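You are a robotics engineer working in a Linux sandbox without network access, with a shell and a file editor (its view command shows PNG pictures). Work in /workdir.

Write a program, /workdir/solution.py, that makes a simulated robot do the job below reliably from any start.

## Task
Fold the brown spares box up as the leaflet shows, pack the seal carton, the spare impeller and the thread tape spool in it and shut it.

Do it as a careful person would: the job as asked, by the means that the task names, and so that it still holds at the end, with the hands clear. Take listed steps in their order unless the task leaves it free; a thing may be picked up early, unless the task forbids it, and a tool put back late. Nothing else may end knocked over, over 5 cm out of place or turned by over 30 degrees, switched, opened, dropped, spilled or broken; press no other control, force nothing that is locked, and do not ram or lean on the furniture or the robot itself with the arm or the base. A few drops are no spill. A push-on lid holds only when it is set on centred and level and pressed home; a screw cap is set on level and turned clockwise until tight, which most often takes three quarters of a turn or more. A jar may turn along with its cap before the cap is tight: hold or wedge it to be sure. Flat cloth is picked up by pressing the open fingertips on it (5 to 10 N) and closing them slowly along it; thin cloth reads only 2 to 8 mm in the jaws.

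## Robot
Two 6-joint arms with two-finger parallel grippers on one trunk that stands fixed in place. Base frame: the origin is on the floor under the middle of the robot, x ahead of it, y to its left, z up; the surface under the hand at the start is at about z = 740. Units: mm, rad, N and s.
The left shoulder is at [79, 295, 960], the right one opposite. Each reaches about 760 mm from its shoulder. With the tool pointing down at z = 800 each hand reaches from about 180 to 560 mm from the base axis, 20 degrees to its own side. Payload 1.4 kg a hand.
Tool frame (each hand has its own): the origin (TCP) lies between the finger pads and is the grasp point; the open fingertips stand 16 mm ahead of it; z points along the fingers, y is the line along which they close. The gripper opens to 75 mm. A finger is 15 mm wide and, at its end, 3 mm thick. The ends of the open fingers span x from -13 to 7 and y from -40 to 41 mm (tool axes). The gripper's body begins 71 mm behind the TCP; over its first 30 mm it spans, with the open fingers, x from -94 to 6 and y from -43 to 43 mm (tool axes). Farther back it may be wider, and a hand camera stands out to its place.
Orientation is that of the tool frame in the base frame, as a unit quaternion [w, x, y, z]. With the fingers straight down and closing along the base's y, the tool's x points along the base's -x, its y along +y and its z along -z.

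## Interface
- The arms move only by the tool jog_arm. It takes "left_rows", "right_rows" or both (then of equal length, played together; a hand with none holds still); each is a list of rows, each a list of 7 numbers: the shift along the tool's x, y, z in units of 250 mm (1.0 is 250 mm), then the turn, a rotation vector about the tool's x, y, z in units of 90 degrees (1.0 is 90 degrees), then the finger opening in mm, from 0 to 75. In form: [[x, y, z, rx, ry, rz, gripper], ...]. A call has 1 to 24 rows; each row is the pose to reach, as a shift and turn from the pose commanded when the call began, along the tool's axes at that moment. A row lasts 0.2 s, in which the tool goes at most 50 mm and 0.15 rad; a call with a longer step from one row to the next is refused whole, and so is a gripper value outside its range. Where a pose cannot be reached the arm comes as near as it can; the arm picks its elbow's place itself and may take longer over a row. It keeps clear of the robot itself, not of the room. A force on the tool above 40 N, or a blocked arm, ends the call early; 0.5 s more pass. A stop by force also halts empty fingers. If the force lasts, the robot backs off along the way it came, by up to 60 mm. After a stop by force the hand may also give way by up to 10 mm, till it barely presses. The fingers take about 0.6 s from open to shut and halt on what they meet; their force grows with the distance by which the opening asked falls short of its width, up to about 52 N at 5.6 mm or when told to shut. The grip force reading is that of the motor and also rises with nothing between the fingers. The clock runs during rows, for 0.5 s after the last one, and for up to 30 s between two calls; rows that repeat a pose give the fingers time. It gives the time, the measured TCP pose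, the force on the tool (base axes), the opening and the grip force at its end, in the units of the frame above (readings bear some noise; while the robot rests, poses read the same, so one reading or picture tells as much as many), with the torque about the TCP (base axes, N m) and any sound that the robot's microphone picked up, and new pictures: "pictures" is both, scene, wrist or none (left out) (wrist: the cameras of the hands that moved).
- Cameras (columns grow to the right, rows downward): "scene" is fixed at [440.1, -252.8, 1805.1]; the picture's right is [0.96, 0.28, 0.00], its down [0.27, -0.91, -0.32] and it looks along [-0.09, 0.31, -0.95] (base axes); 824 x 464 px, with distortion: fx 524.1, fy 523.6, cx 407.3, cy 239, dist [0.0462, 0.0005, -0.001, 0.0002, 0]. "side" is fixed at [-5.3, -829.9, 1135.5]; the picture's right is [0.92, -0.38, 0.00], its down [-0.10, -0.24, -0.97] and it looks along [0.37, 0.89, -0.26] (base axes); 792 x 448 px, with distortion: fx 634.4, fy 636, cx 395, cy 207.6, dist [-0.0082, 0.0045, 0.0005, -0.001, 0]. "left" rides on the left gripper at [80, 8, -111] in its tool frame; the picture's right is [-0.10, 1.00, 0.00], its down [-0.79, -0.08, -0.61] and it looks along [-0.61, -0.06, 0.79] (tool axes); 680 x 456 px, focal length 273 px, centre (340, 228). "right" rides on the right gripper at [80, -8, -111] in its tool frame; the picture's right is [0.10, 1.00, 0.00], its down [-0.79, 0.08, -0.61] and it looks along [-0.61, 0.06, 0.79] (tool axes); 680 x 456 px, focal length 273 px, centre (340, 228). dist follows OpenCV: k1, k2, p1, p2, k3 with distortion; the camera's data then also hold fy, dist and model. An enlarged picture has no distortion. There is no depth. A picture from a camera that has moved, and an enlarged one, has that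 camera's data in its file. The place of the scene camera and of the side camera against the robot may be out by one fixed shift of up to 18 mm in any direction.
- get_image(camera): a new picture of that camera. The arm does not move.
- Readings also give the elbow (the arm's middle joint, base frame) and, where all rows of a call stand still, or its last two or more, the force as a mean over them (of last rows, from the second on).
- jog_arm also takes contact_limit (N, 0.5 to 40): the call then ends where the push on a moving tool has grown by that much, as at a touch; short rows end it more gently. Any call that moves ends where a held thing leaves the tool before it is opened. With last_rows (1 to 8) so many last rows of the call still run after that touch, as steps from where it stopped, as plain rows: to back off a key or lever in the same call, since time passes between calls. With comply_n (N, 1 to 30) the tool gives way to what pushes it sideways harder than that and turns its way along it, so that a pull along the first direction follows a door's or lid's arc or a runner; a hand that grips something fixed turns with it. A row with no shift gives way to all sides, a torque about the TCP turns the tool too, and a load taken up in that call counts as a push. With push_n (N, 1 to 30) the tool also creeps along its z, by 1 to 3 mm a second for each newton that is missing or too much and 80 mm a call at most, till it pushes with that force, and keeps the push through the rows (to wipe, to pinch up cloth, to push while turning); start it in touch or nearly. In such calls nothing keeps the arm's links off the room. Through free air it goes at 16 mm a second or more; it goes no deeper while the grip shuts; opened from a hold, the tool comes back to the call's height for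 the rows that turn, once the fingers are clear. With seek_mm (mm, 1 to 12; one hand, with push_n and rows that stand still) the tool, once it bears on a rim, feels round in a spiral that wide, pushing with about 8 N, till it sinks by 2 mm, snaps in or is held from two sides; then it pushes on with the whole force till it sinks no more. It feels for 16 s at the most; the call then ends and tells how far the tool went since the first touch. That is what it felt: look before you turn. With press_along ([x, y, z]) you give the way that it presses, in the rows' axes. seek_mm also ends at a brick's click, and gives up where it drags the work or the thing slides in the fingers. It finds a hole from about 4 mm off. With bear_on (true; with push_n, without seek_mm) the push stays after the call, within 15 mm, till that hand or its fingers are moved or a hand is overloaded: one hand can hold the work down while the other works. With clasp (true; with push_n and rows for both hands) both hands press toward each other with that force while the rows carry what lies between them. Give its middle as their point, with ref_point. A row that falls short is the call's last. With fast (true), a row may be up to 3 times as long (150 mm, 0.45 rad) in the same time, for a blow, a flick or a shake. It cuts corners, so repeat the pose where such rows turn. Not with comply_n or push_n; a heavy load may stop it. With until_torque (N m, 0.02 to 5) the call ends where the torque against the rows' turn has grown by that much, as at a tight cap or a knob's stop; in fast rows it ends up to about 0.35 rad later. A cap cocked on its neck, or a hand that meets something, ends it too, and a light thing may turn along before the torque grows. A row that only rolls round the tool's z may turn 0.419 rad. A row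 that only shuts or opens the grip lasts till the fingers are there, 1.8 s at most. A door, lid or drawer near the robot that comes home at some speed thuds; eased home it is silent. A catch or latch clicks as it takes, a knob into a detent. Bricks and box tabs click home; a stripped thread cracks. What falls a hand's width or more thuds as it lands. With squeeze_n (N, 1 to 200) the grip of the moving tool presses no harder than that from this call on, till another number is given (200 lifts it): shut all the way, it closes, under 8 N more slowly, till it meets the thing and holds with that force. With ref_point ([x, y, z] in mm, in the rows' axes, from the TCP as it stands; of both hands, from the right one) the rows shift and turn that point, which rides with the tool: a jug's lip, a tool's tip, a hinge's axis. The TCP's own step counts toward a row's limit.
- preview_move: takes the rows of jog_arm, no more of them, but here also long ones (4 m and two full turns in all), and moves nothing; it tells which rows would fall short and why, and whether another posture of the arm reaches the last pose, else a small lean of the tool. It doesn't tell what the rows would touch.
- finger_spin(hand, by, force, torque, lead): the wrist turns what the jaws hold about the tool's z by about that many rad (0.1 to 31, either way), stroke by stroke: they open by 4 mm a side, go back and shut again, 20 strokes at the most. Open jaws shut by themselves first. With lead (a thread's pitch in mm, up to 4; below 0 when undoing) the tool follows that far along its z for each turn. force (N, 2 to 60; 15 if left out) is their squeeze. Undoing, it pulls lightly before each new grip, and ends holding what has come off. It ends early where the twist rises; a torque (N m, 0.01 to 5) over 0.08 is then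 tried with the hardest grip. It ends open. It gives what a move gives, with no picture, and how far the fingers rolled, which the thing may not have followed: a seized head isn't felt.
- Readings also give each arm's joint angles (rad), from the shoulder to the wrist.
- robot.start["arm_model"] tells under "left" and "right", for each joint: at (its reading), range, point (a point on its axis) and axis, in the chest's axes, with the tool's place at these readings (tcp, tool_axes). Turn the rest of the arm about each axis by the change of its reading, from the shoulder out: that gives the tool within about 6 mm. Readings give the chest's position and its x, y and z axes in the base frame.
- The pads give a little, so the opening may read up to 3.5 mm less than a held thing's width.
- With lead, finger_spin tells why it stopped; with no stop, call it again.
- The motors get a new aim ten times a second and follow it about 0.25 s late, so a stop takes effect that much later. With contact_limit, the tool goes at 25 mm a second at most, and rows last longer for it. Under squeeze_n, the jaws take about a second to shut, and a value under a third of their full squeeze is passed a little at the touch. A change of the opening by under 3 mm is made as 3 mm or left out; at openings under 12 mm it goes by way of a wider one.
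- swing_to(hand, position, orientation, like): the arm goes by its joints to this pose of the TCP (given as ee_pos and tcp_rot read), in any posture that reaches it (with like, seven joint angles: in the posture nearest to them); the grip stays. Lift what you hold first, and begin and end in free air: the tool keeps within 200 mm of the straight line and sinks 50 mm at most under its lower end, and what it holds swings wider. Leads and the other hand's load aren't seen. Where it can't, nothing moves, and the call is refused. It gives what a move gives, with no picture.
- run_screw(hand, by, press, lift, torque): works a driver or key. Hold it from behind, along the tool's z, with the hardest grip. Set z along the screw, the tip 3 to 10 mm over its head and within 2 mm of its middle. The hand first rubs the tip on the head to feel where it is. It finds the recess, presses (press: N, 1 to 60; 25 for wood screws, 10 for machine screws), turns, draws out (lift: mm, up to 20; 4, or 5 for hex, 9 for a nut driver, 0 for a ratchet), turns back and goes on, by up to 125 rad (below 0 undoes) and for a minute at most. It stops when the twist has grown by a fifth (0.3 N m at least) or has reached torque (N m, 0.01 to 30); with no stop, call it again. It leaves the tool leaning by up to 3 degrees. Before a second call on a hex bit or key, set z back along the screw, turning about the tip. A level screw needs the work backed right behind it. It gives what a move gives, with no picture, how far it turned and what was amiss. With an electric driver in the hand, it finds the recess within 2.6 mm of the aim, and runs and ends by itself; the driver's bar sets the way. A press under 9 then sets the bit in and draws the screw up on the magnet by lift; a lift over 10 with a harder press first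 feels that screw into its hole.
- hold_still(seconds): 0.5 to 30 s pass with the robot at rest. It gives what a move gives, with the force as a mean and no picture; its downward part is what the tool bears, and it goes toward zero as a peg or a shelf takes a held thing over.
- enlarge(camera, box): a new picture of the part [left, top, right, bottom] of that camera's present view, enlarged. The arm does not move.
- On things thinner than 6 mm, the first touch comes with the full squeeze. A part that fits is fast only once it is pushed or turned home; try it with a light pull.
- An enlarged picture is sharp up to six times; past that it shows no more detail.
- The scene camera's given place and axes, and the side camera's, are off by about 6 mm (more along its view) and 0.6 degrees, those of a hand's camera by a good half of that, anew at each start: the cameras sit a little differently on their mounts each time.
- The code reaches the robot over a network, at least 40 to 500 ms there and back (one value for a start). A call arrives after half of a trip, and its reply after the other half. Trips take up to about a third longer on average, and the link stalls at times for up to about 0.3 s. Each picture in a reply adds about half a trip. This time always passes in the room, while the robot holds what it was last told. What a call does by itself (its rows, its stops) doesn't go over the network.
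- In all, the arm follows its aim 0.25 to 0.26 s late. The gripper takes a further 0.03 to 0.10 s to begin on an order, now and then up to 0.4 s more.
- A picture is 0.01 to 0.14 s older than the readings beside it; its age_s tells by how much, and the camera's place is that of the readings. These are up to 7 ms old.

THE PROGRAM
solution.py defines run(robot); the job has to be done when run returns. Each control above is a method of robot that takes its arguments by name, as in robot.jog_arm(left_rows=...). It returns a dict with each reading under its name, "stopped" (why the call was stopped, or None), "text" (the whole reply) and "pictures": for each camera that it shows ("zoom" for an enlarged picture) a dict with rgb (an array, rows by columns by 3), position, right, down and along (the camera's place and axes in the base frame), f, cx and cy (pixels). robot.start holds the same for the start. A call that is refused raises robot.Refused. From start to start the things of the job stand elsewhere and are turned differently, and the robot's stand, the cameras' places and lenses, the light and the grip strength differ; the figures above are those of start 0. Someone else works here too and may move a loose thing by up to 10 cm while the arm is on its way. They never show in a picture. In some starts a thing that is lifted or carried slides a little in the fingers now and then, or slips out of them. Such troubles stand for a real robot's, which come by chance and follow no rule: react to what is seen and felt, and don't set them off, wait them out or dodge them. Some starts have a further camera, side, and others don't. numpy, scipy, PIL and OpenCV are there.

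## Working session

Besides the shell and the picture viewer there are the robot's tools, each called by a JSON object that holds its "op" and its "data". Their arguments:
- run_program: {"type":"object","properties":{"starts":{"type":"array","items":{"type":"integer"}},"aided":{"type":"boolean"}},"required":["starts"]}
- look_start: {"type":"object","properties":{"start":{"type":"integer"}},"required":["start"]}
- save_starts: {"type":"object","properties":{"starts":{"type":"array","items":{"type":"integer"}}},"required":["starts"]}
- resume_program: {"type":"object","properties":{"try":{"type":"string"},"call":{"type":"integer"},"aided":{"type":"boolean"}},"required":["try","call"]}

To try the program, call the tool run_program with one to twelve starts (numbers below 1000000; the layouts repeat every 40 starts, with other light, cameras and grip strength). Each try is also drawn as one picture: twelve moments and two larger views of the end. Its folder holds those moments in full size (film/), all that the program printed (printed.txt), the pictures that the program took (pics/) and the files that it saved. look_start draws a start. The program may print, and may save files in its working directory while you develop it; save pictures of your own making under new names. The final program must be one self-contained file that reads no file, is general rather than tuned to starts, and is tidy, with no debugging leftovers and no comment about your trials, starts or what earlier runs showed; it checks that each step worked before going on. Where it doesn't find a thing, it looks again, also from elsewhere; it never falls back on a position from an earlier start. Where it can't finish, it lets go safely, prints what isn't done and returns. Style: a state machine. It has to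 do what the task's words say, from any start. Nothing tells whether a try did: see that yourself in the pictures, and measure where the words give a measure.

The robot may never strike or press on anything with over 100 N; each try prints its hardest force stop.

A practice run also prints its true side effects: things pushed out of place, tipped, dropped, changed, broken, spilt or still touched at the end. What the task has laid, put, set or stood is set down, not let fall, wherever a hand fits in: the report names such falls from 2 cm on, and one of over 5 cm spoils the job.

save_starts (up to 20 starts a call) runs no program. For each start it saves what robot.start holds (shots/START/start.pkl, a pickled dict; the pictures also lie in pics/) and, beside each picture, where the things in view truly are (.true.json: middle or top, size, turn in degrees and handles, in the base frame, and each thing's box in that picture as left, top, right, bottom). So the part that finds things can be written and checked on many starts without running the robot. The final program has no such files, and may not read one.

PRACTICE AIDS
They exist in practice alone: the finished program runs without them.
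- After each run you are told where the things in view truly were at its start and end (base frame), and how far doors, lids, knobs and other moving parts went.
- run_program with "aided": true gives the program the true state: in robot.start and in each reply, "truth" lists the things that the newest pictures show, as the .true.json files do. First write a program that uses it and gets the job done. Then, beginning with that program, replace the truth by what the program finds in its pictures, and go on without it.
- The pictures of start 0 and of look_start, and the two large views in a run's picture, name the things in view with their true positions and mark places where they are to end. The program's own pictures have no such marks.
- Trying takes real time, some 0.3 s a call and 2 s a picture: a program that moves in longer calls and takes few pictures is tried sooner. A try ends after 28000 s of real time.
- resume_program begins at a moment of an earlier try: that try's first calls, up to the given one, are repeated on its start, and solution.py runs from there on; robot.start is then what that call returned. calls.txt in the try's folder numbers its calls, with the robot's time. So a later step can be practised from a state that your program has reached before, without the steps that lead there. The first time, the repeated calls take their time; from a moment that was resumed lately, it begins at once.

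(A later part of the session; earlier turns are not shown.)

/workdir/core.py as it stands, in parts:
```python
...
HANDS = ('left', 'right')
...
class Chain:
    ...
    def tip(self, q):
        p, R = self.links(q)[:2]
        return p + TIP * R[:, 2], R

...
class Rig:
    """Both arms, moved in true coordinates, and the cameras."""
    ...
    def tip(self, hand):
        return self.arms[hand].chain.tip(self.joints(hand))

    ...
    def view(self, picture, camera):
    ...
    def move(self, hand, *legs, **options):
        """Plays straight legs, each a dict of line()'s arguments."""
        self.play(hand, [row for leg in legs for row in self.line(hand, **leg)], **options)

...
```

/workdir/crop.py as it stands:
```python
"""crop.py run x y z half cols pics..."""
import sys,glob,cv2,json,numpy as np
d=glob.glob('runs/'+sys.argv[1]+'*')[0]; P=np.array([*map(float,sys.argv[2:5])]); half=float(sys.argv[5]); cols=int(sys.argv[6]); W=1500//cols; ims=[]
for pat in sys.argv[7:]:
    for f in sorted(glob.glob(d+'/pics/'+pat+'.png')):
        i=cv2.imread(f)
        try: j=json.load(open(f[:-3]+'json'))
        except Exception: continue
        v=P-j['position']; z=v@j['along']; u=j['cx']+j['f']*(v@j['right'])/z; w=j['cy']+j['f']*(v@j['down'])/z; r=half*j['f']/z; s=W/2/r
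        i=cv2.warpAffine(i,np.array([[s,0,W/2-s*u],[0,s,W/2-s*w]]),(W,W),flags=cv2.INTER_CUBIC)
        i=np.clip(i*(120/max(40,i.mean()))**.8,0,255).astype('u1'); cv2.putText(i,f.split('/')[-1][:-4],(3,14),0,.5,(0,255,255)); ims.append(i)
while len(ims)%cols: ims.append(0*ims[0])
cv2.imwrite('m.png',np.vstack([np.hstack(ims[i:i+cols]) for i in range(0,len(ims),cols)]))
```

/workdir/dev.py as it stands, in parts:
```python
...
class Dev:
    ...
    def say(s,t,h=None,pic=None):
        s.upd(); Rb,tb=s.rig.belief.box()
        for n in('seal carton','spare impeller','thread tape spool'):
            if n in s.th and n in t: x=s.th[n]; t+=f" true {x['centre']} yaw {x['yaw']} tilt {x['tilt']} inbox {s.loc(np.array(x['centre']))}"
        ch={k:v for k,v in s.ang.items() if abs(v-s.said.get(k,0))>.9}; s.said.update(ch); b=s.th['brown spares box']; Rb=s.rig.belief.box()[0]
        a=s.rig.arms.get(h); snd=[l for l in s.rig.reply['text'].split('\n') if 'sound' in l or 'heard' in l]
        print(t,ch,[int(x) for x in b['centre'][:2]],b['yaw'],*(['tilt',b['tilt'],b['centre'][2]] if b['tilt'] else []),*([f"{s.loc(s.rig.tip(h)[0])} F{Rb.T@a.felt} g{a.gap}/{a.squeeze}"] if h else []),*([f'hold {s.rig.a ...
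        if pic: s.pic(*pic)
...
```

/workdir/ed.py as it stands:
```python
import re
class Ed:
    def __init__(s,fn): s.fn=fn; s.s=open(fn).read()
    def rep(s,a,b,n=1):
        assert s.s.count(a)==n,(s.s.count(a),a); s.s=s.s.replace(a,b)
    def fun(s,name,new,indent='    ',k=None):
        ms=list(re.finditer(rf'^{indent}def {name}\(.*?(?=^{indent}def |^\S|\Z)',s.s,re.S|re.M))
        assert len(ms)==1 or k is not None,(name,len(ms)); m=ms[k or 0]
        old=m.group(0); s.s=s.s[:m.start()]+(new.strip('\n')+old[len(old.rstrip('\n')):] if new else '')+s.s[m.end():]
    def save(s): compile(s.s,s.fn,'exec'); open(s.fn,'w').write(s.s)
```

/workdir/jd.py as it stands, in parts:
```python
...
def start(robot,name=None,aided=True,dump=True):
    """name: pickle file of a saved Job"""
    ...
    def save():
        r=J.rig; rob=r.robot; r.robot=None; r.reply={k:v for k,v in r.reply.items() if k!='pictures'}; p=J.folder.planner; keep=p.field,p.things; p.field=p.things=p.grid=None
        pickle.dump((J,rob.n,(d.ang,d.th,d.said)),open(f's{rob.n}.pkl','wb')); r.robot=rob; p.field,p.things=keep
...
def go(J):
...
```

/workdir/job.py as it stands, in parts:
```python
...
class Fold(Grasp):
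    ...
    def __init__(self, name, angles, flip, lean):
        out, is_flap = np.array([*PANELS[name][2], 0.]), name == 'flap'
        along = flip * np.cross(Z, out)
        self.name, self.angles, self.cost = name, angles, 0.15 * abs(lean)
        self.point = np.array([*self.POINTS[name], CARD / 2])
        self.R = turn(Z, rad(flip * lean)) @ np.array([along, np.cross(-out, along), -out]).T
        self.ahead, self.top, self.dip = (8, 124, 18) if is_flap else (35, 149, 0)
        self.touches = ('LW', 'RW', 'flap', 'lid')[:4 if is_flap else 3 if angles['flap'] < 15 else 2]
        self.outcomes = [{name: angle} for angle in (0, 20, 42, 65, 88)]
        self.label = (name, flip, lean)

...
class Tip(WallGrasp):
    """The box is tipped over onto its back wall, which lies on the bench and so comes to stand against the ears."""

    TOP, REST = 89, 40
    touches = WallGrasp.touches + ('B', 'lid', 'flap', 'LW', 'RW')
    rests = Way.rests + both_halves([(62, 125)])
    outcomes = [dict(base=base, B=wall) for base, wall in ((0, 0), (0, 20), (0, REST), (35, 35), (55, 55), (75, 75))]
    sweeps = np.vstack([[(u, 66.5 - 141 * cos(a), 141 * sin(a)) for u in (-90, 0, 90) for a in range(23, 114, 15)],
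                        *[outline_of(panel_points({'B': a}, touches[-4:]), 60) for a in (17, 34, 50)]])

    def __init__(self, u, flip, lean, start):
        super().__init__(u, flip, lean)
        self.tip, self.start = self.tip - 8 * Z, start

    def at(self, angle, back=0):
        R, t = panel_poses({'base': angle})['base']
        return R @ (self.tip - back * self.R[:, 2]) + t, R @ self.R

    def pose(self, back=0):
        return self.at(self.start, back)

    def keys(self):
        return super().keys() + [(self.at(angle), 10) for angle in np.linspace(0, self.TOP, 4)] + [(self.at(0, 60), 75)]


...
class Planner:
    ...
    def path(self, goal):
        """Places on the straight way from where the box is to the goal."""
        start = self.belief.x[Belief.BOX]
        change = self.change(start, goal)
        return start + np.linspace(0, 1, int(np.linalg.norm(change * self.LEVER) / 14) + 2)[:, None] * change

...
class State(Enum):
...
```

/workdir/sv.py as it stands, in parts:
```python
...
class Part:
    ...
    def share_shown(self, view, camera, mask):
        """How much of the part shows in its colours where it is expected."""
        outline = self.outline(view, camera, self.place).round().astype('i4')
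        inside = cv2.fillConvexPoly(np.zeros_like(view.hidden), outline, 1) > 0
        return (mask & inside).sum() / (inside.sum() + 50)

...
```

```bash
cd /workdir && sed -i "s/panel_points({'B': a}, touches\[-4:\])/panel_points({'B': a}, LID)/; s/touches = WallGrasp.touches + ('B', 'lid', 'flap', 'LW', 'RW')/touches = WallGrasp.touches + LID + ('B',)/; s/self.touches = ('LW', 'RW', 'flap', 'lid')\[:4/self.touches = LID[:4/; s/^FLAT_WIDTH = .*/&\nLID = 'LW', 'RW', 'flap', 'lid'/" job.py && python -c "import job; print(job.Tip.sweeps.shape)"
for f in runs/09[89]_*/log.txt runs/101_*/log.txt; do grep "seen {'B'" $f | head -2 | tail -1 | grep -o "'B': '[0-9]*" | cut -c7-; done | tr '\n' ' '
```

```text
(79, 3)
45 44 46 44 44 42 45 45 47 46 46 42 45 46 45 44 45 46 45 46 43 47 44 44 44 43 46 42 
```

{"op": "resume_program", "data": {"try": "101_start135", "call": 419, "aided": true}}

```text
start 135: the program ran to its end; ended at 1345 s after 272 calls; force stops 0; side effects: none; picture: runs/107_start135/film.png
truly, at the start (base frame, mm): brown spares box middle [422.0, 42.0, 741.0], turned 34.0 degrees; seal carton middle [326.0, -178.0, 752.0], turned -99.0 degrees; brown spares box inside top [421.0, 43.0, 743.0], turned 34.0 degrees; spare impeller middle [545.0, -195.0, 751.0], turned -108.0 degrees; thread tape spool middle [392.0, -341.0, 749.0], turned 55.0 degrees; brown spares box left back ear middle [276.0, 56.0, 741.0], turned to 0.0 degrees (shut 90.0, open 0.0); brown spares box left lid wing middle [234.0, 140.0, 741.0], turned to 0.0 degrees (shut 90.0, open 0.0); brown spares box left side middle [327.0, -21.0, 741.0], turned to -0.0 degrees (shut 90.0, open 0.0); brown spares box back wall middle [370.0, 120.0, 741.0],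 turned to -0.0 degrees (shut 90.0, open 0.0); brown spares box lid middle [321.0, 194.0, 741.0], turned to -0.0 degrees (shut 90.0, open 0.0); brown spares box left front ear middle [378.0, -99.0, 741.0], turned to -0.0 degrees (shut 90.0, open 0.0); brown spares box lid flap middle [275.0, 265.0, 741.0], turned to -0.0 degrees (shut 90.0, open 0.0); brown spares box front wall middle [474.0, -37.0, 741.0], turned to -0.0 degrees (shut 90.0, open 0.0); brown spares box right back ear middle [466.0, 182.0, 741.0], turned to 0.0 degrees (shut 90.0, open 0.0); brown spares box right lid wing middle [405.0, 253.0, 741.0], turned to 0.0 degrees (shut 90.0, open 0.0); brown spares box wall top middle [491.0, -63.0, 741.0], turned to -0.0 degrees (shut 90.0, open 0.0)
truly, at the end (base frame, mm): brown spares box middle [503.0, -38.0, 741.0], turned 55.0 degrees; seal carton middle [479.0, -88.0, 755.0], turned -37.0 degrees; brown spares box inside top [502.0, -37.0, 743.0], turned 55.0 degrees; spare impeller middle [476.0, -22.0, 754.0], turned -37.0 degrees; thread tape spool middle [392.0, -341.0, 749.0], turned 55.0 degrees; brown spares box lid flap middle [343.0, 76.0, 876.0], turned to 71.7 degrees (shut 90.0, open 0.0); brown spares box right lid wing middle [431.0, 114.0, 833.0], turned to 88.9 degrees (shut 90.0, open 0.0); brown spares box lid middle [375.0, 53.0, 815.0], turned to -0.2 degrees (shut 90.0, open 0.0)
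truly, parts that move: brown spares box left back ear turns from 90 (shut) to 0 (open) degrees: 0 at the start, 0 to 89.5 on the way, 86.8 at the end; brown spares box left lid wing turns from 90 (shut) to 0 (open) degrees: 0 at the start, 0 to 148.1 on the way, 88.2 at the end; brown spares box left side turns from 90 (shut) to 0 (open) degrees: -0 at the start, -0 to 89.1 on the way, 88.7 at the end; brown spares box back wall turns from 90 (shut) to 0 (open) degrees: -0 at the start, -1 to 88.2 on the way, 39.4 at the end; brown spares box lid turns from 90 (shut) to 0 (open) degrees: -0 at the start, -3.1 to 3.4 on the way, -0.2 at the end; brown spares box left front ear turns from 90 (shut) to 0 (open) degrees: -0 at the start, -0 to 90 on the way, 89.6 at the end; brown spares box lid flap turns from 90 (shut) to 0 (open) degrees: -0 at the start, -0 to 121 on the way, 71.7 at the end; brown spares box front wall turns from 90 (shut) to 0 (open) degrees: -0 at the start, -0 to 90.4 on the way, 89.6 at the end
While packing the parts: the seal carton has been moved.
While packing the parts: the seal carton has been moved.
While packing the parts: the seal carton has been moved.
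Not done: packing the parts; shutting the lid
```

```bash
cd /workdir && grep -v "^ lid\|lower\|settle" runs/107_start135/log.txt | cut -c1-150 | awk '/== WINGS/{w=1} !w || /^==|While|seen|plan|CRASH|box is/' | head -70
```

```text
== BACK_WALL call 419 t=837 box (419,23,14)
slide left ('L', 1, 0) [440.   0.] 353.96
 seen {} {'B': -0.1, 'R': 89.1} [437, -6] -7.0
plan left ('wall', 0, -1, 18) None
 tipped 89 [2.3 1.2 2.3] {'LB': 89.5, 'B': 87.9, 'RB': 89.5} [446, 60] -7.0 tilt 88 808.0 [  2.3  94.  133.7] F[-0.4  1.1  4.4] g8.6/52.1
SLIP {'lid': 1.6} [439, 81] -7.0 tilt 89 810.0 [ -7.6 124.3 135. ] F[2.1 0.1 0.8] g9.0/31.6
 tipped 0 [ 1.  -4.3  8.8] {'LB': 87.0, 'B': 40.1, 'I': 99.8, 'lid': -0.1, 'RB': 86.9} [437, -12] -7.0 [  1.  -67.3  38.8] F[-2.5  2.1  3.6] g9.0/51.8
 seen {'B': '39+-1.4'} {'I': 98.6} [437, -11] -7.0
== BACK_WALL call 453 t=905 box (440,-9,-6)
== WINGS call 453 t=905 box (440,-9,-6)
 seen {} {} [494, -25] 23.0
plan left ('LW', -1, 46) ('wall', 0, -1, 18)
 seen {'LW': '91+-0.9'} {'LW': 88.4, 'I': 99.1, 'lid': -1.5} [494, -23] 23.0
== WINGS call 496 t=994 box (494,-17,23)
 seen {} {} [500, -30] 53.0
plan left ('RW', 1, 46) ('wall', -45, -1, 18)
 seen {'RW': '89+-4.0'} {'I': 99.2, 'lid': -1.3, 'RF': 89.6, 'RW': 89.0} [500, -30] 53.0
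== WINGS call 539 t=1080 box (503,-23,54)
plan right ('flap', 1, 32) None
 seen {'flap': '74+-0.9'} {'B': 39.7, 'lid': 0.1, 'flap': 71.8} [501, -34] 53.0
== WINGS call 564 t=1127 box (501,-27,54)
== PACK call 564 t=1127 box (501,-27,54)
plan right ('spare impeller', 105, 15, array([-5, 23]), array([-5., 29.]), np.float64(9.6), np.float64(9.6)) None
== PACK call 608 t=1178 box (502,-28,54)
plan right ('seal carton', 180, 15, array([-57,   0]), array([-53. , -11.5]), np.float64(8.0), np.float64(6.8)) None
While packing the parts: the seal carton has been moved.
== RECOVER call 612 t=1189 box (502,-28,54)
== PACK call 621 t=1215 box (503,-30,54)
plan right ('seal carton', 180, 0, array([-57,   6]), array([-53., -12.]), np.float64(8.0), np.float64(3.7)) None
While packing the parts: the seal carton has been moved.
== RECOVER call 624 t=1221 box (503,-30,54)
== PACK call 633 t=1247 box (503,-31,54)
plan right ('seal carton', 180, 24, array([-51,   0]), array([-53. , -11.5]), np.float64(8.0), np.float64(0.8)) None
== PACK call 634 t=1247 box (503,-31,54)
plan right ('seal carton', 180, 0, array([-57,   6]), array([-53., -12.]), np.float64(8.0), np.float64(3.7)) None
While packing the parts: the seal carton has been moved.
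== RECOVER call 638 t=1257 box (503,-31,54)
== PACK call 649 t=1290 box (503,-31,53)
plan right ('seal carton', 180, 24, array([-51,   0]), array([-53. , -11.5]), np.float64(8.0), np.float64(0.8)) None
```

```bash
cd /workdir; sed -n '/def confirm/,/def still_holds/p' job.py; sed -n '/^class Part/,/^class Impeller/p' sv.py | sed -n 1,85p; sed -n '/def walls_in_front/,/def put_down/p' sv.py; sed -n '/PACK call 608/,$p' runs/107_start135/log.txt | grep -v "^plan\|RECOVER\|== PACK" | cut -c1-170 | head -20; ls runs/107_start135/pics | grep png | tail -42 | head -16 | tr '\n' ' '
```

```text
    def confirm(self, hand, part):
        """Looks from the hand whether the part still lies where it was."""
        before = part.place
        if part not in self.scout.spot_parts(self.rig.glance(hand)):
            self.scout.put_down(part, None)
            raise Trouble(f'the {part.name} is not where it was')
        if np.linalg.norm((part.place - before) * [1, 1, 50]) > 25:
            raise Trouble(f'the {part.name} has been moved')

    def straddle(self, hand, part, take):
        """Sets the open fingertips on the bench, on both sides of a part's middle."""
        rig, (tip, R) = self.rig, take.pose(part.place)
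        rig.move(hand, dict(tip=tip + 35 * Z, R=R), dict(tip=tip + 5 * Z, step=8))
        rig.settle(hand, 2)
        rig.touch_down(hand)
        for _ in range(2):
            here = rig.tip(hand)[0]
            place = self.scout.sight(part, rig.glance(hand), tip[2] - here[2])
            off = np.zeros(3) if place is None else (tip - here + place - part.place) * [1, 1, 0]
            self.note('  straddle', here - tip, place is not None, off @ R)
            if abs(off @ np.cross(R[:, 1], Z)) < 4 or np.linalg.norm(off) > 25:
                break
            rig.shift(hand, 10 * Z, off)
            rig.touch_down(hand)

    def pick(self, hand, part, take):
        rig, arm = self.rig, self.rig.arms[hand]
        rig.park(other(hand))
        self.failed.append((hand, *take.pose(part.place)))      # until it has worked
        rig.travel(hand, *take.pose(part.place, self.ABOVE), 75)
        self.confirm(hand, part)
        self.straddle(hand, part, take)
        rig.move(hand, dict(grip=0, rows=7), squeeze_n=rig.PART_SQUEEZE)
        place, (tip, R) = part.place, take.pose(part.place)
        self.note(' picked', part.name, place[:2], take.direction, take.lean, hand=hand, truth=True)
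        self.scout.put_down(part, None)
        if not -9 < arm.gap - np.ptp(part.corners @ heading(take.direction + 90)) < 4:
            raise Trouble(f'the {part.name} is not between the fingers')
        arm.load = (part.points(place) - tip) @ R + TIP * Z
        rig.move(hand, dict(tip=tip + 34 * Z, step=10))
        self.still_holds(hand, part)
        self.failed.pop()

    def still_holds(self, hand, part):
class Part:
    """A thing to be packed. The jaws close along its y; its place is its x, y and yaw."""

    name, corners, slot, is_round = '', None, None, True

    def __init__(self):
        self.place, self.moved_aside = None, False
        self.spot = None        # its place in the box frame, once it is packed
        self.corners = np.array(self.corners, float)
        self.width, self.height = np.ptp(self.corners[:, 1:], axis=0)
        footprint = fill(outline_of(self.corners)[:, :2], 6)
        self.body = np.vstack([np.insert(footprint, 2, z, axis=1) for z in np.linspace(0, self.height, 4)])

    def coloured(self, view):
        """Where a picture has this part's colours."""
        raise NotImplementedError

    def catch(self, outward):
        """How far out from its middle lies the edge of its top over which a fingertip can draw it back."""
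        top = self.corners[self.corners[:, 2] == self.height]
        return (top @ turn(Z, self.place[2]).T @ outward).max()

    def points(self, place, shape=None):
        floor = BENCH + CARD * (self.spot is not None)
        return (self.body if shape is None else shape) @ turn(Z, place[2]).T + [*place[:2], floor]

    def outline(self, view, camera, place):
        return cv2.convexHull(view.pixels(self.points(place, self.corners), *camera).clip(-3e3, 3e3).astype('f4'))[:, 0]

    def share_shown(self, view, camera, mask):
        """How much of the part shows in its colours where it is expected."""
        outline = self.outline(view, camera, self.place).round().astype('i4')
        inside = cv2.fillConvexPoly(np.zeros_like(view.hidden), outline, 1) > 0
        return (mask & inside).sum() / (inside.sum() + 50)

    def find(self, view, camera, bounds, mask, screened):
        """The part's place in a picture, or None."""
        against = np.where(screened, 0, np.where(view.card > 0, .3, 1)).astype('f4')
        patches = cv2.morphologyEx(mask.astype('u1'), cv2.MORPH_CLOSE, np.ones((3, 3)))
        _, labels, stats, middles = cv2.connectedComponentsWithStats(patches)
        best = .55, None
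        for label in 1 + np.flatnonzero(stats[1:, 4] > 40):
            place = np.array([*view.on_plane(middles[label], BENCH + self.height / 2, *camera)[:2], 0])
            if (place[:2] > bounds[0] - 20).all() and (place[:2] < bounds[1] + 20).all():
                score, place = self.fit(view, camera, (mask & (labels == label)) - against, place)
                expected = self.place is not None and np.linalg.norm(place[:2] - self.place[:2]) < 25
                best = max(best, (score + .3 * (expected and score > .55), place), key=lambda entry: entry[0])
        return best[1]

    def fit(self, view, camera, evidence, place):
        """Lays the part's outline over a patch of its colour; gives how well they agree, and the place."""
        hull = self.outline(view, camera, place)
        size = np.ptp(hull, axis=0).max()
        if not (.25 < (evidence > 0).sum() / (cv2.contourArea(hull) + 1) < 1.6 and size < 300):
            return 0, place
        scale, corner = 60 / size, hull.mean(0) - size
        patch = cv2.warpAffine(evidence, np.c_[scale * np.eye(2), -scale * corner], (120, 120))

        def inside(place):
            corners = np.round((self.outline(view, camera, place) - corner) * scale * 16).astype('i4')
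            return cv2.fillConvexPoly(np.zeros((120, 120), 'u1'), corners, 1, shift=4) > 0

        def best_of(places):
            return max(places, key=lambda place: patch[inside(place)].sum())

        moves = np.eye(3)[:2] if self.is_round else np.diag([1, 1, .04])
        for step in (6, 4, 3, 2, 2, 1, 1, .5, .5):
            if step > 2 and not self.is_round:
                place = best_of([place + yaw * Z for yaw in rad(np.arange(-90, 90, 10))])
            for move in moves:
                place = best_of([place + k * step * move for k in (0, -1, 1, -2, 2)])
        covered = inside(place)
        hits, spilt = patch[covered].clip(0).sum(), patch[~covered].clip(0).sum()
        misses = -patch[covered].clip(None, 0).sum()
        return hits / (hits + misses + spilt + 1) * (hits > .4 * covered.sum()), place


class Carton(Part):
    name, slot, is_round = 'seal carton', (-53, -12), False
    corners = list(product((-20, 20), (-27.5, 27.5), (0, 24)))

    def coloured(self, view):
        return (view.blue > .12) & (view.blue - view.red > .24)


    def walls_in_front(self, view, camera):
        """Where a picture shows the outsides of the box's panels."""
        (R, t), walls = self.belief.box(), np.zeros_like(view.hidden)
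        for name, (Rp, tp) in panel_poses(self.belief.angles()).items():
            if (camera[0] - t - R @ tp) @ R @ Rp[:, 2] < 0:
                corners = (np.insert(PANELS[name][3], 2, 0, axis=1) @ Rp.T + tp) @ R.T + t
                cv2.fillPoly(walls, [view.pixels(corners, *camera).clip(-3e3, 3e3).astype('i4')], 1)
        return walls > 0

    def masks(self, view, camera):
        """Where a picture has each part's colours, and where a part might be behind something."""
        view.hide(self.rig.obstacles['leaflet'], *camera, 20)
        masks = [part.coloured(view) & (view.hidden == 0) for part in self.parts]
        return masks, np.any([*masks, view.hidden > 0, self.walls_in_front(view, camera)], 0)

    def sight(self, part, view, higher):
        """A part's place as seen by a camera that is higher than believed, or None."""
        place, axes = self.belief.camera(view)
        camera = place + higher * Z, axes
        masks, screened = self.masks(view, camera)
        return part.find(view, camera, self.bench, masks[self.parts.index(part)], screened)

    def spot_parts(self, view):
        """Notes the places of those parts that a picture shows, and gives these parts."""
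        camera, (R, t), yaw, seen = self.belief.camera(view), self.belief.box(), self.belief.x[Belief.BOX][2], []
        masks, screened = self.masks(view, camera)
        for part, mask in zip(self.parts, masks):
            if part.spot is not None:
                part.place = np.array([*(R[:2, :2] @ part.spot[:2] + t[:2]), part.spot[2] + yaw])
                share = part.share_shown(view, camera, mask)
                if share > .12 and (share < .6 or view.camera not in HANDS):     # it is there, but does not show its exact place
                    seen.append(part)
                    continue
            place = part.find(view, camera, self.bench, mask, screened)
            if place is None:
                continue
            if part.place is not None:      # of the yaws that look alike, the nearest
                place[2] = part.place[2] + (not part.is_round) * ((place[2] - part.place[2] + np.pi / 2) % np.pi - np.pi / 2)
            spot = np.array([*(place[:2] - t[:2]) @ R[:2, :2], place[2] - yaw])
            inside = self.belief.angles()['F'] > 80 and (abs(spot[:2]) < (80, 60)).all()
            if inside or part.spot is None:     # a packed part is sought outside only once it has been missed in the box
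                self.put_down(part, place, spot if inside else None)
                seen.append(part)
        return seen

    def put_down(self, part, place, spot=None):
While packing the parts: the seal carton has been moved.
While packing the parts: the seal carton has been moved.
While packing the parts: the seal carton has been moved.
  straddle [-0.5 -1.   1.1] True [-0.1  1.5  0.1]
 picked seal carton [ 329.6 -176.5] 180 24 true [326.0, -179.0, 752.0] yaw -99.0 tilt 0 inbox [-224.    54.5   12. ] {} [501, -35] 53.0 [-219.3   49.5    3.5] F[-1.7  1.7
  lower 45 [ 1.2 -0.6 -0.4]
  settle [1.6 1.5 0.2] -> [ 1.7 -1.   1.5] 6 calls; trim [  3.  -11.5  -1.1  -1.3   1.9   0. ]
  lower 28 [ 0.2 -2.   1.5]
  lower 5 [0.9 0.4 5.3]
  settle [1.  1.2 4.9] -> [ 0.9 -0.1  1.4] 1 calls; trim [  0.1  -3.1   3.1 -10.3   1.9   0. ]
 put seal carton [-53.  -11.5   0. ] true [478.0, -85.0, 756.0] yaw -37.0 tilt 1 inbox [-57.9 -12.   16. ] {} [501, -35] 53.0 [-50.5 -11.7   5.2] F[-0.1  1.5  0.4] g54.4/
 packed seal carton [-53.  -11.5   0. ] true [479.0, -88.0, 755.0] yaw -37.0 tilt 0 inbox [-59.7 -14.6  15. ] {} [503, -38] 55.0
Not done: packing the parts; shutting the lid
607_side.png 610_right.png 611_scene.png 612_side.png 613_scene.png 616_right.png 622_right.png 624_scene.png 625_side.png 628_right.png 649_scene.png 650_side.png 654_right.png 655_scene.png 656_side.png 657_scene.png 
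```

```bash
cd /workdir && cat > t_cart.py <<'E'
from jd import *
for c in(608,621,633,634,649):
    J,n,_=pickle.load(open(f'runs/107_start135/s{c}.pkl','rb')); p=J.scout.parts; print(c,[(q.name[-4:],None if q.place is None else (q.place*[1,1,57.3]).round().tolist()) for q in p if 'cart' in q.name])
E
python t_cart.py; python crop.py 107_start135 326 -178 752 110 5 '61[36]_*' '610_right' '62[248]_[rs][ic]*' '649_scene' '654_right'; ls runs/107_start135/pics | grep '^6[0-5].*png' | tr '\n' ' '
```

```text
608 [('rton', [327.0, -174.0, -10.0])]
621 [('rton', [328.0, -175.0, -10.0])]
633 [('rton', [328.0, -176.0, -8.0])]
634 [('rton', [322.0, -182.0, 79.0])]
649 [('rton', [330.0, -176.0, -9.0])]
601_scene.png 602_side.png 606_scene.png 607_side.png 610_right.png 611_scene.png 612_side.png 613_scene.png 616_right.png 622_right.png 624_scene.png 625_side.png 628_right.png 649_scene.png 650_side.png 654_right.png 655_scene.png 656_side.png 657_scene.png 
```

View /workdir/m.png

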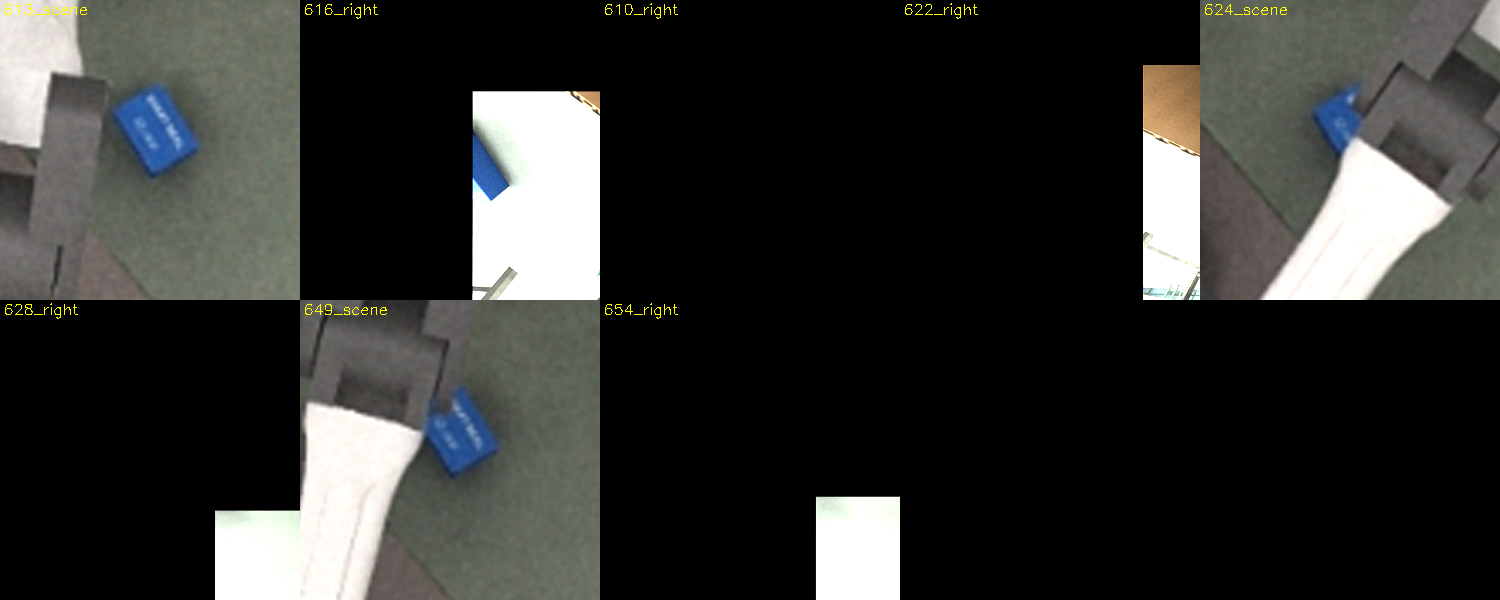

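```bash
cd /workdir && python - <<'E'
from ed import Ed
e=Ed('sv.py')
e.rep("""            if part.place is not None:      # of the yaws that look alike, the nearest
""","""            if part.place is not None and view.camera not in HANDS and part.share_shown(view, camera, view.hidden > 0) > .1:
                place = part.place.copy() if np.linalg.norm((place - part.place)[:2]) < 18 else place     # half hidden, but still there
            if part.place is not None:      # of the yaws that look alike, the nearest
""")
e.save()
E
cat > solution.py <<'E'
import sys; sys.path.insert(0,'/workdir')
from jd import *
def run(robot):
    J,d=start(robot,'101_135_419'); J.GOES=12; J.state=State.BACK_WALL
    dwell=Rig.dwell; once=[1]
    def slip(self,s):
        dwell(self,s)
        if once:
            once.pop(); h=self.last_moved; tip,R=self.tip(h)
            self.move(h,dict(grip=14,rows=3,force=0*Z),dict(tip=tip-75*R[:,2]),dict(grip=0,rows=4)); d.say('SLIP',h)
    Rig.dwell=slip
    go(J)
E
```

```text
(no output)
```

{"op": "resume_program", "data": {"try": "101_start135", "call": 419, "aided": true}}

```text
start 135: the program ran to its end; ended at 1226 s after 148 calls; force stops 0; side effects: none; picture: runs/108_start135/film.png
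truly, at the start (base frame, mm): brown spares box middle [422.0, 42.0, 741.0], turned 34.0 degrees; seal carton middle [326.0, -178.0, 752.0], turned -99.0 degrees; brown spares box inside top [421.0, 43.0, 743.0], turned 34.0 degrees; spare impeller middle [545.0, -195.0, 751.0], turned -108.0 degrees; thread tape spool middle [392.0, -341.0, 749.0], turned 55.0 degrees; brown spares box left back ear middle [276.0, 56.0, 741.0], turned to 0.0 degrees (shut 90.0, open 0.0); brown spares box left lid wing middle [234.0, 140.0, 741.0], turned to 0.0 degrees (shut 90.0, open 0.0); brown spares box left side middle [327.0, -21.0, 741.0], turned to -0.0 degrees (shut 90.0, open 0.0); brown spares box back wall middle [370.0, 120.0, 741.0], turned to -0.0 degrees (shut 90.0, open 0.0); brown spares box lid middle [321.0, 194.0, 741.0], turned to -0.0 degrees (shut 90.0, open 0.0); brown spares box left front ear middle [378.0, -99.0, 741.0], turned to -0.0 degrees (shut 90.0, open 0.0); brown spares box lid flap middle [275.0, 265.0, 741.0], turned to -0.0 degrees (shut 90.0, open 0.0); brown spares box front wall middle [474.0, -37.0, 741.0], turned to -0.0 degrees (shut 90.0, open 0.0); brown spares box right back ear middle [466.0, 182.0, 741.0], turned to 0.0 degrees (shut 90.0, open 0.0); brown spares box right lid wing middle [405.0, 253.0, 741.0], turned to 0.0 degrees (shut 90.0, open 0.0); brown spares box wall top middle [491.0, -63.0, 741.0], turned to -0.0 degrees (shut 90.0, open 0.0)
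truly, at the end (base frame, mm): brown spares box middle [424.0, 68.0, 785.0], turned -6.0 degrees; seal carton middle [326.0, -178.0, 752.0], turned -99.0 degrees; brown spares box inside top [425.0, 70.0, 785.0], turned -6.0 degrees; spare impeller middle [545.0, -195.0, 751.0], turned -108.0 degrees; thread tape spool middle [392.0, -341.0, 749.0], turned 55.0 degrees; brown spares box left lid wing middle [342.0, 248.0, 742.0], turned to 0.3 degrees (shut 90.0, open 0.0); brown spares box lid flap middle [453.0, 317.0, 742.0], turned to 0.0 degrees (shut 90.0, open 0.0); brown spares box lid middle [443.0, 234.0, 742.0], turned to 0.0 degrees (shut 90.0, open 0.0); brown spares box left back ear middle [375.0, 141.0, 764.0], turned to 87.3 degrees (shut 90.0, open 0.0); brown spares box left side middle [340.0, 95.0, 806.0], turned to 89.0 degrees (shut 90.0, open 0.0); brown spares box back wall middle [433.0, 145.0, 741.0], turned to 40.7 degrees (shut 90.0, open 0.0); brown spares box right lid wing middle [545.0, 225.0, 742.0], turned to 0.3 degrees (shut 90.0, open 0.0); brown spares box left front ear middle [364.0, 44.0, 847.0], turned to 89.6 degrees (shut 90.0, open 0.0); brown spares box wall top middle [423.0, 56.0, 868.0], turned to 80.6 degrees (shut 90.0, open 0.0)
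truly, parts that move: brown spares box left back ear turns from 90 (shut) to 0 (open) degrees: 0 at the start, 0 to 89.4 on the way, 87.3 at the end; brown spares box left lid wing turns from 90 (shut) to 0 (open) degrees: 0 at the start, 0 to 0.3 on the way, 0.3 at the end; brown spares box left side turns from 90 (shut) to 0 (open) degrees: -0 at the start, -0 to 89.1 on the way, 89 at the end; brown spares box back wall turns from 90 (shut) to 0 (open) degrees: -0 at the start, -1 to 87.8 on the way, 40.7 at the end; brown spares box lid turns from 90 (shut) to 0 (open) degrees: -0 at the start, -0 to 2.6 on the way, 0 at the end; brown spares box left front ear turns from 90 (shut) to 0 (open) degrees: -0 at the start, -0 to 90 on the way, 89.6 at the end; brown spares box lid flap turns from 90 (shut) to 0 (open) degrees: -0 at the start, -0 to 0.1 on the way, 0 at the end; brown spares box front wall turns from 90 (shut) to 0 (open) degrees: -0 at the start, -0 to 90.4 on the way, 89.6 at the end
ck wall: the box leaves the hand no room.
While raising the back wall: the box leaves the hand no room.
While raising the back wall: the box leaves the hand no room.
While raising the back wall: the box leaves the hand no room.
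While raising the back wall: the box leaves the hand no room.
While raising the back wall: the box leaves the hand no room.
While raising the back wall: the box leaves the hand no room.
While raising the back wall: the box leaves the hand no room.
While raising the back wall: the box leaves the hand no room.
While raising the back wall: the box leaves the hand no room.
Not done: raising the back wall; folding the wings and the flap; packing the parts; shutting the lid
```

```bash
cd /workdir && grep -v "^ lid\|lower\|settle" runs/108_start135/log.txt | cut -c1-130 | awk '/== WINGS/{w=1} !w || /While|seen|CRASH|box is/' | head -40
```

```text
== BACK_WALL call 419 t=837 box (419,23,14)
slide left ('L', 1, 0) [440.   0.] 353.96
 seen {} {'B': -0.2, 'R': 89.1} [437, -5] -7.0
plan left ('wall', 0, -1, 18) None
 tipped 89 [1.3 0.8 2.5] {'LB': 89.4, 'B': 87.6, 'I': 99.8, 'RB': 89.4} [446, 61] -6.0 tilt 88 808.0 [  1.3  93.6 134. ] F[-0.   0
  # 442 left hand out of reach, approached as far as the arm can: row 7 (row 7: joint 5 at its end (1 is at the shoulder); short b
While raising the back wall: a move was stopped: out of reach.
== RECOVER call 442 t=895 box (438,-1,-6)
  (look003 scene 0.00)
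  (look004 left 0.00)
  (look005 right 0.00)
== BACK_WALL call 454 t=926 box (425,54,-6)
While raising the back wall: the box leaves the hand no room.
== RECOVER call 454 t=926 box (425,54,-6)
== BACK_WALL call 464 t=956 box (425,55,-6)
While raising the back wall: the box leaves the hand no room.
== RECOVER call 464 t=956 box (425,55,-6)
== BACK_WALL call 474 t=982 box (425,55,-6)
While raising the back wall: the box leaves the hand no room.
== RECOVER call 474 t=982 box (425,55,-6)
== BACK_WALL call 484 t=1008 box (425,55,-6)
While raising the back wall: the box leaves the hand no room.
== RECOVER call 484 t=1008 box (425,55,-6)
== BACK_WALL call 494 t=1034 box (425,55,-6)
While raising the back wall: the box leaves the hand no room.
== RECOVER call 494 t=1034 box (425,55,-6)
== BACK_WALL call 504 t=1060 box (425,55,-6)
While raising the back wall: the box leaves the hand no room.
== RECOVER call 504 t=1060 box (425,55,-6)
== BACK_WALL call 514 t=1087 box (425,55,-6)
While raising the back wall: the box leaves the hand no room.
== RECOVER call 514 t=1087 box (425,55,-6)
== BACK_WALL call 524 t=1113 box (425,55,-6)
While raising the back wall: the box leaves the hand no room.
== RECOVER call 524 t=1113 box (425,55,-6)
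== BACK_WALL call 534 t=1139 box (425,55,-6)
While raising the back wall: the box leaves the hand no room.
== RECOVER call 534 t=1139 box (425,55,-6)
== BACK_WALL call 544 t=1165 box (425,55,-6)
While raising the back wall: the box leaves the hand no room.
```

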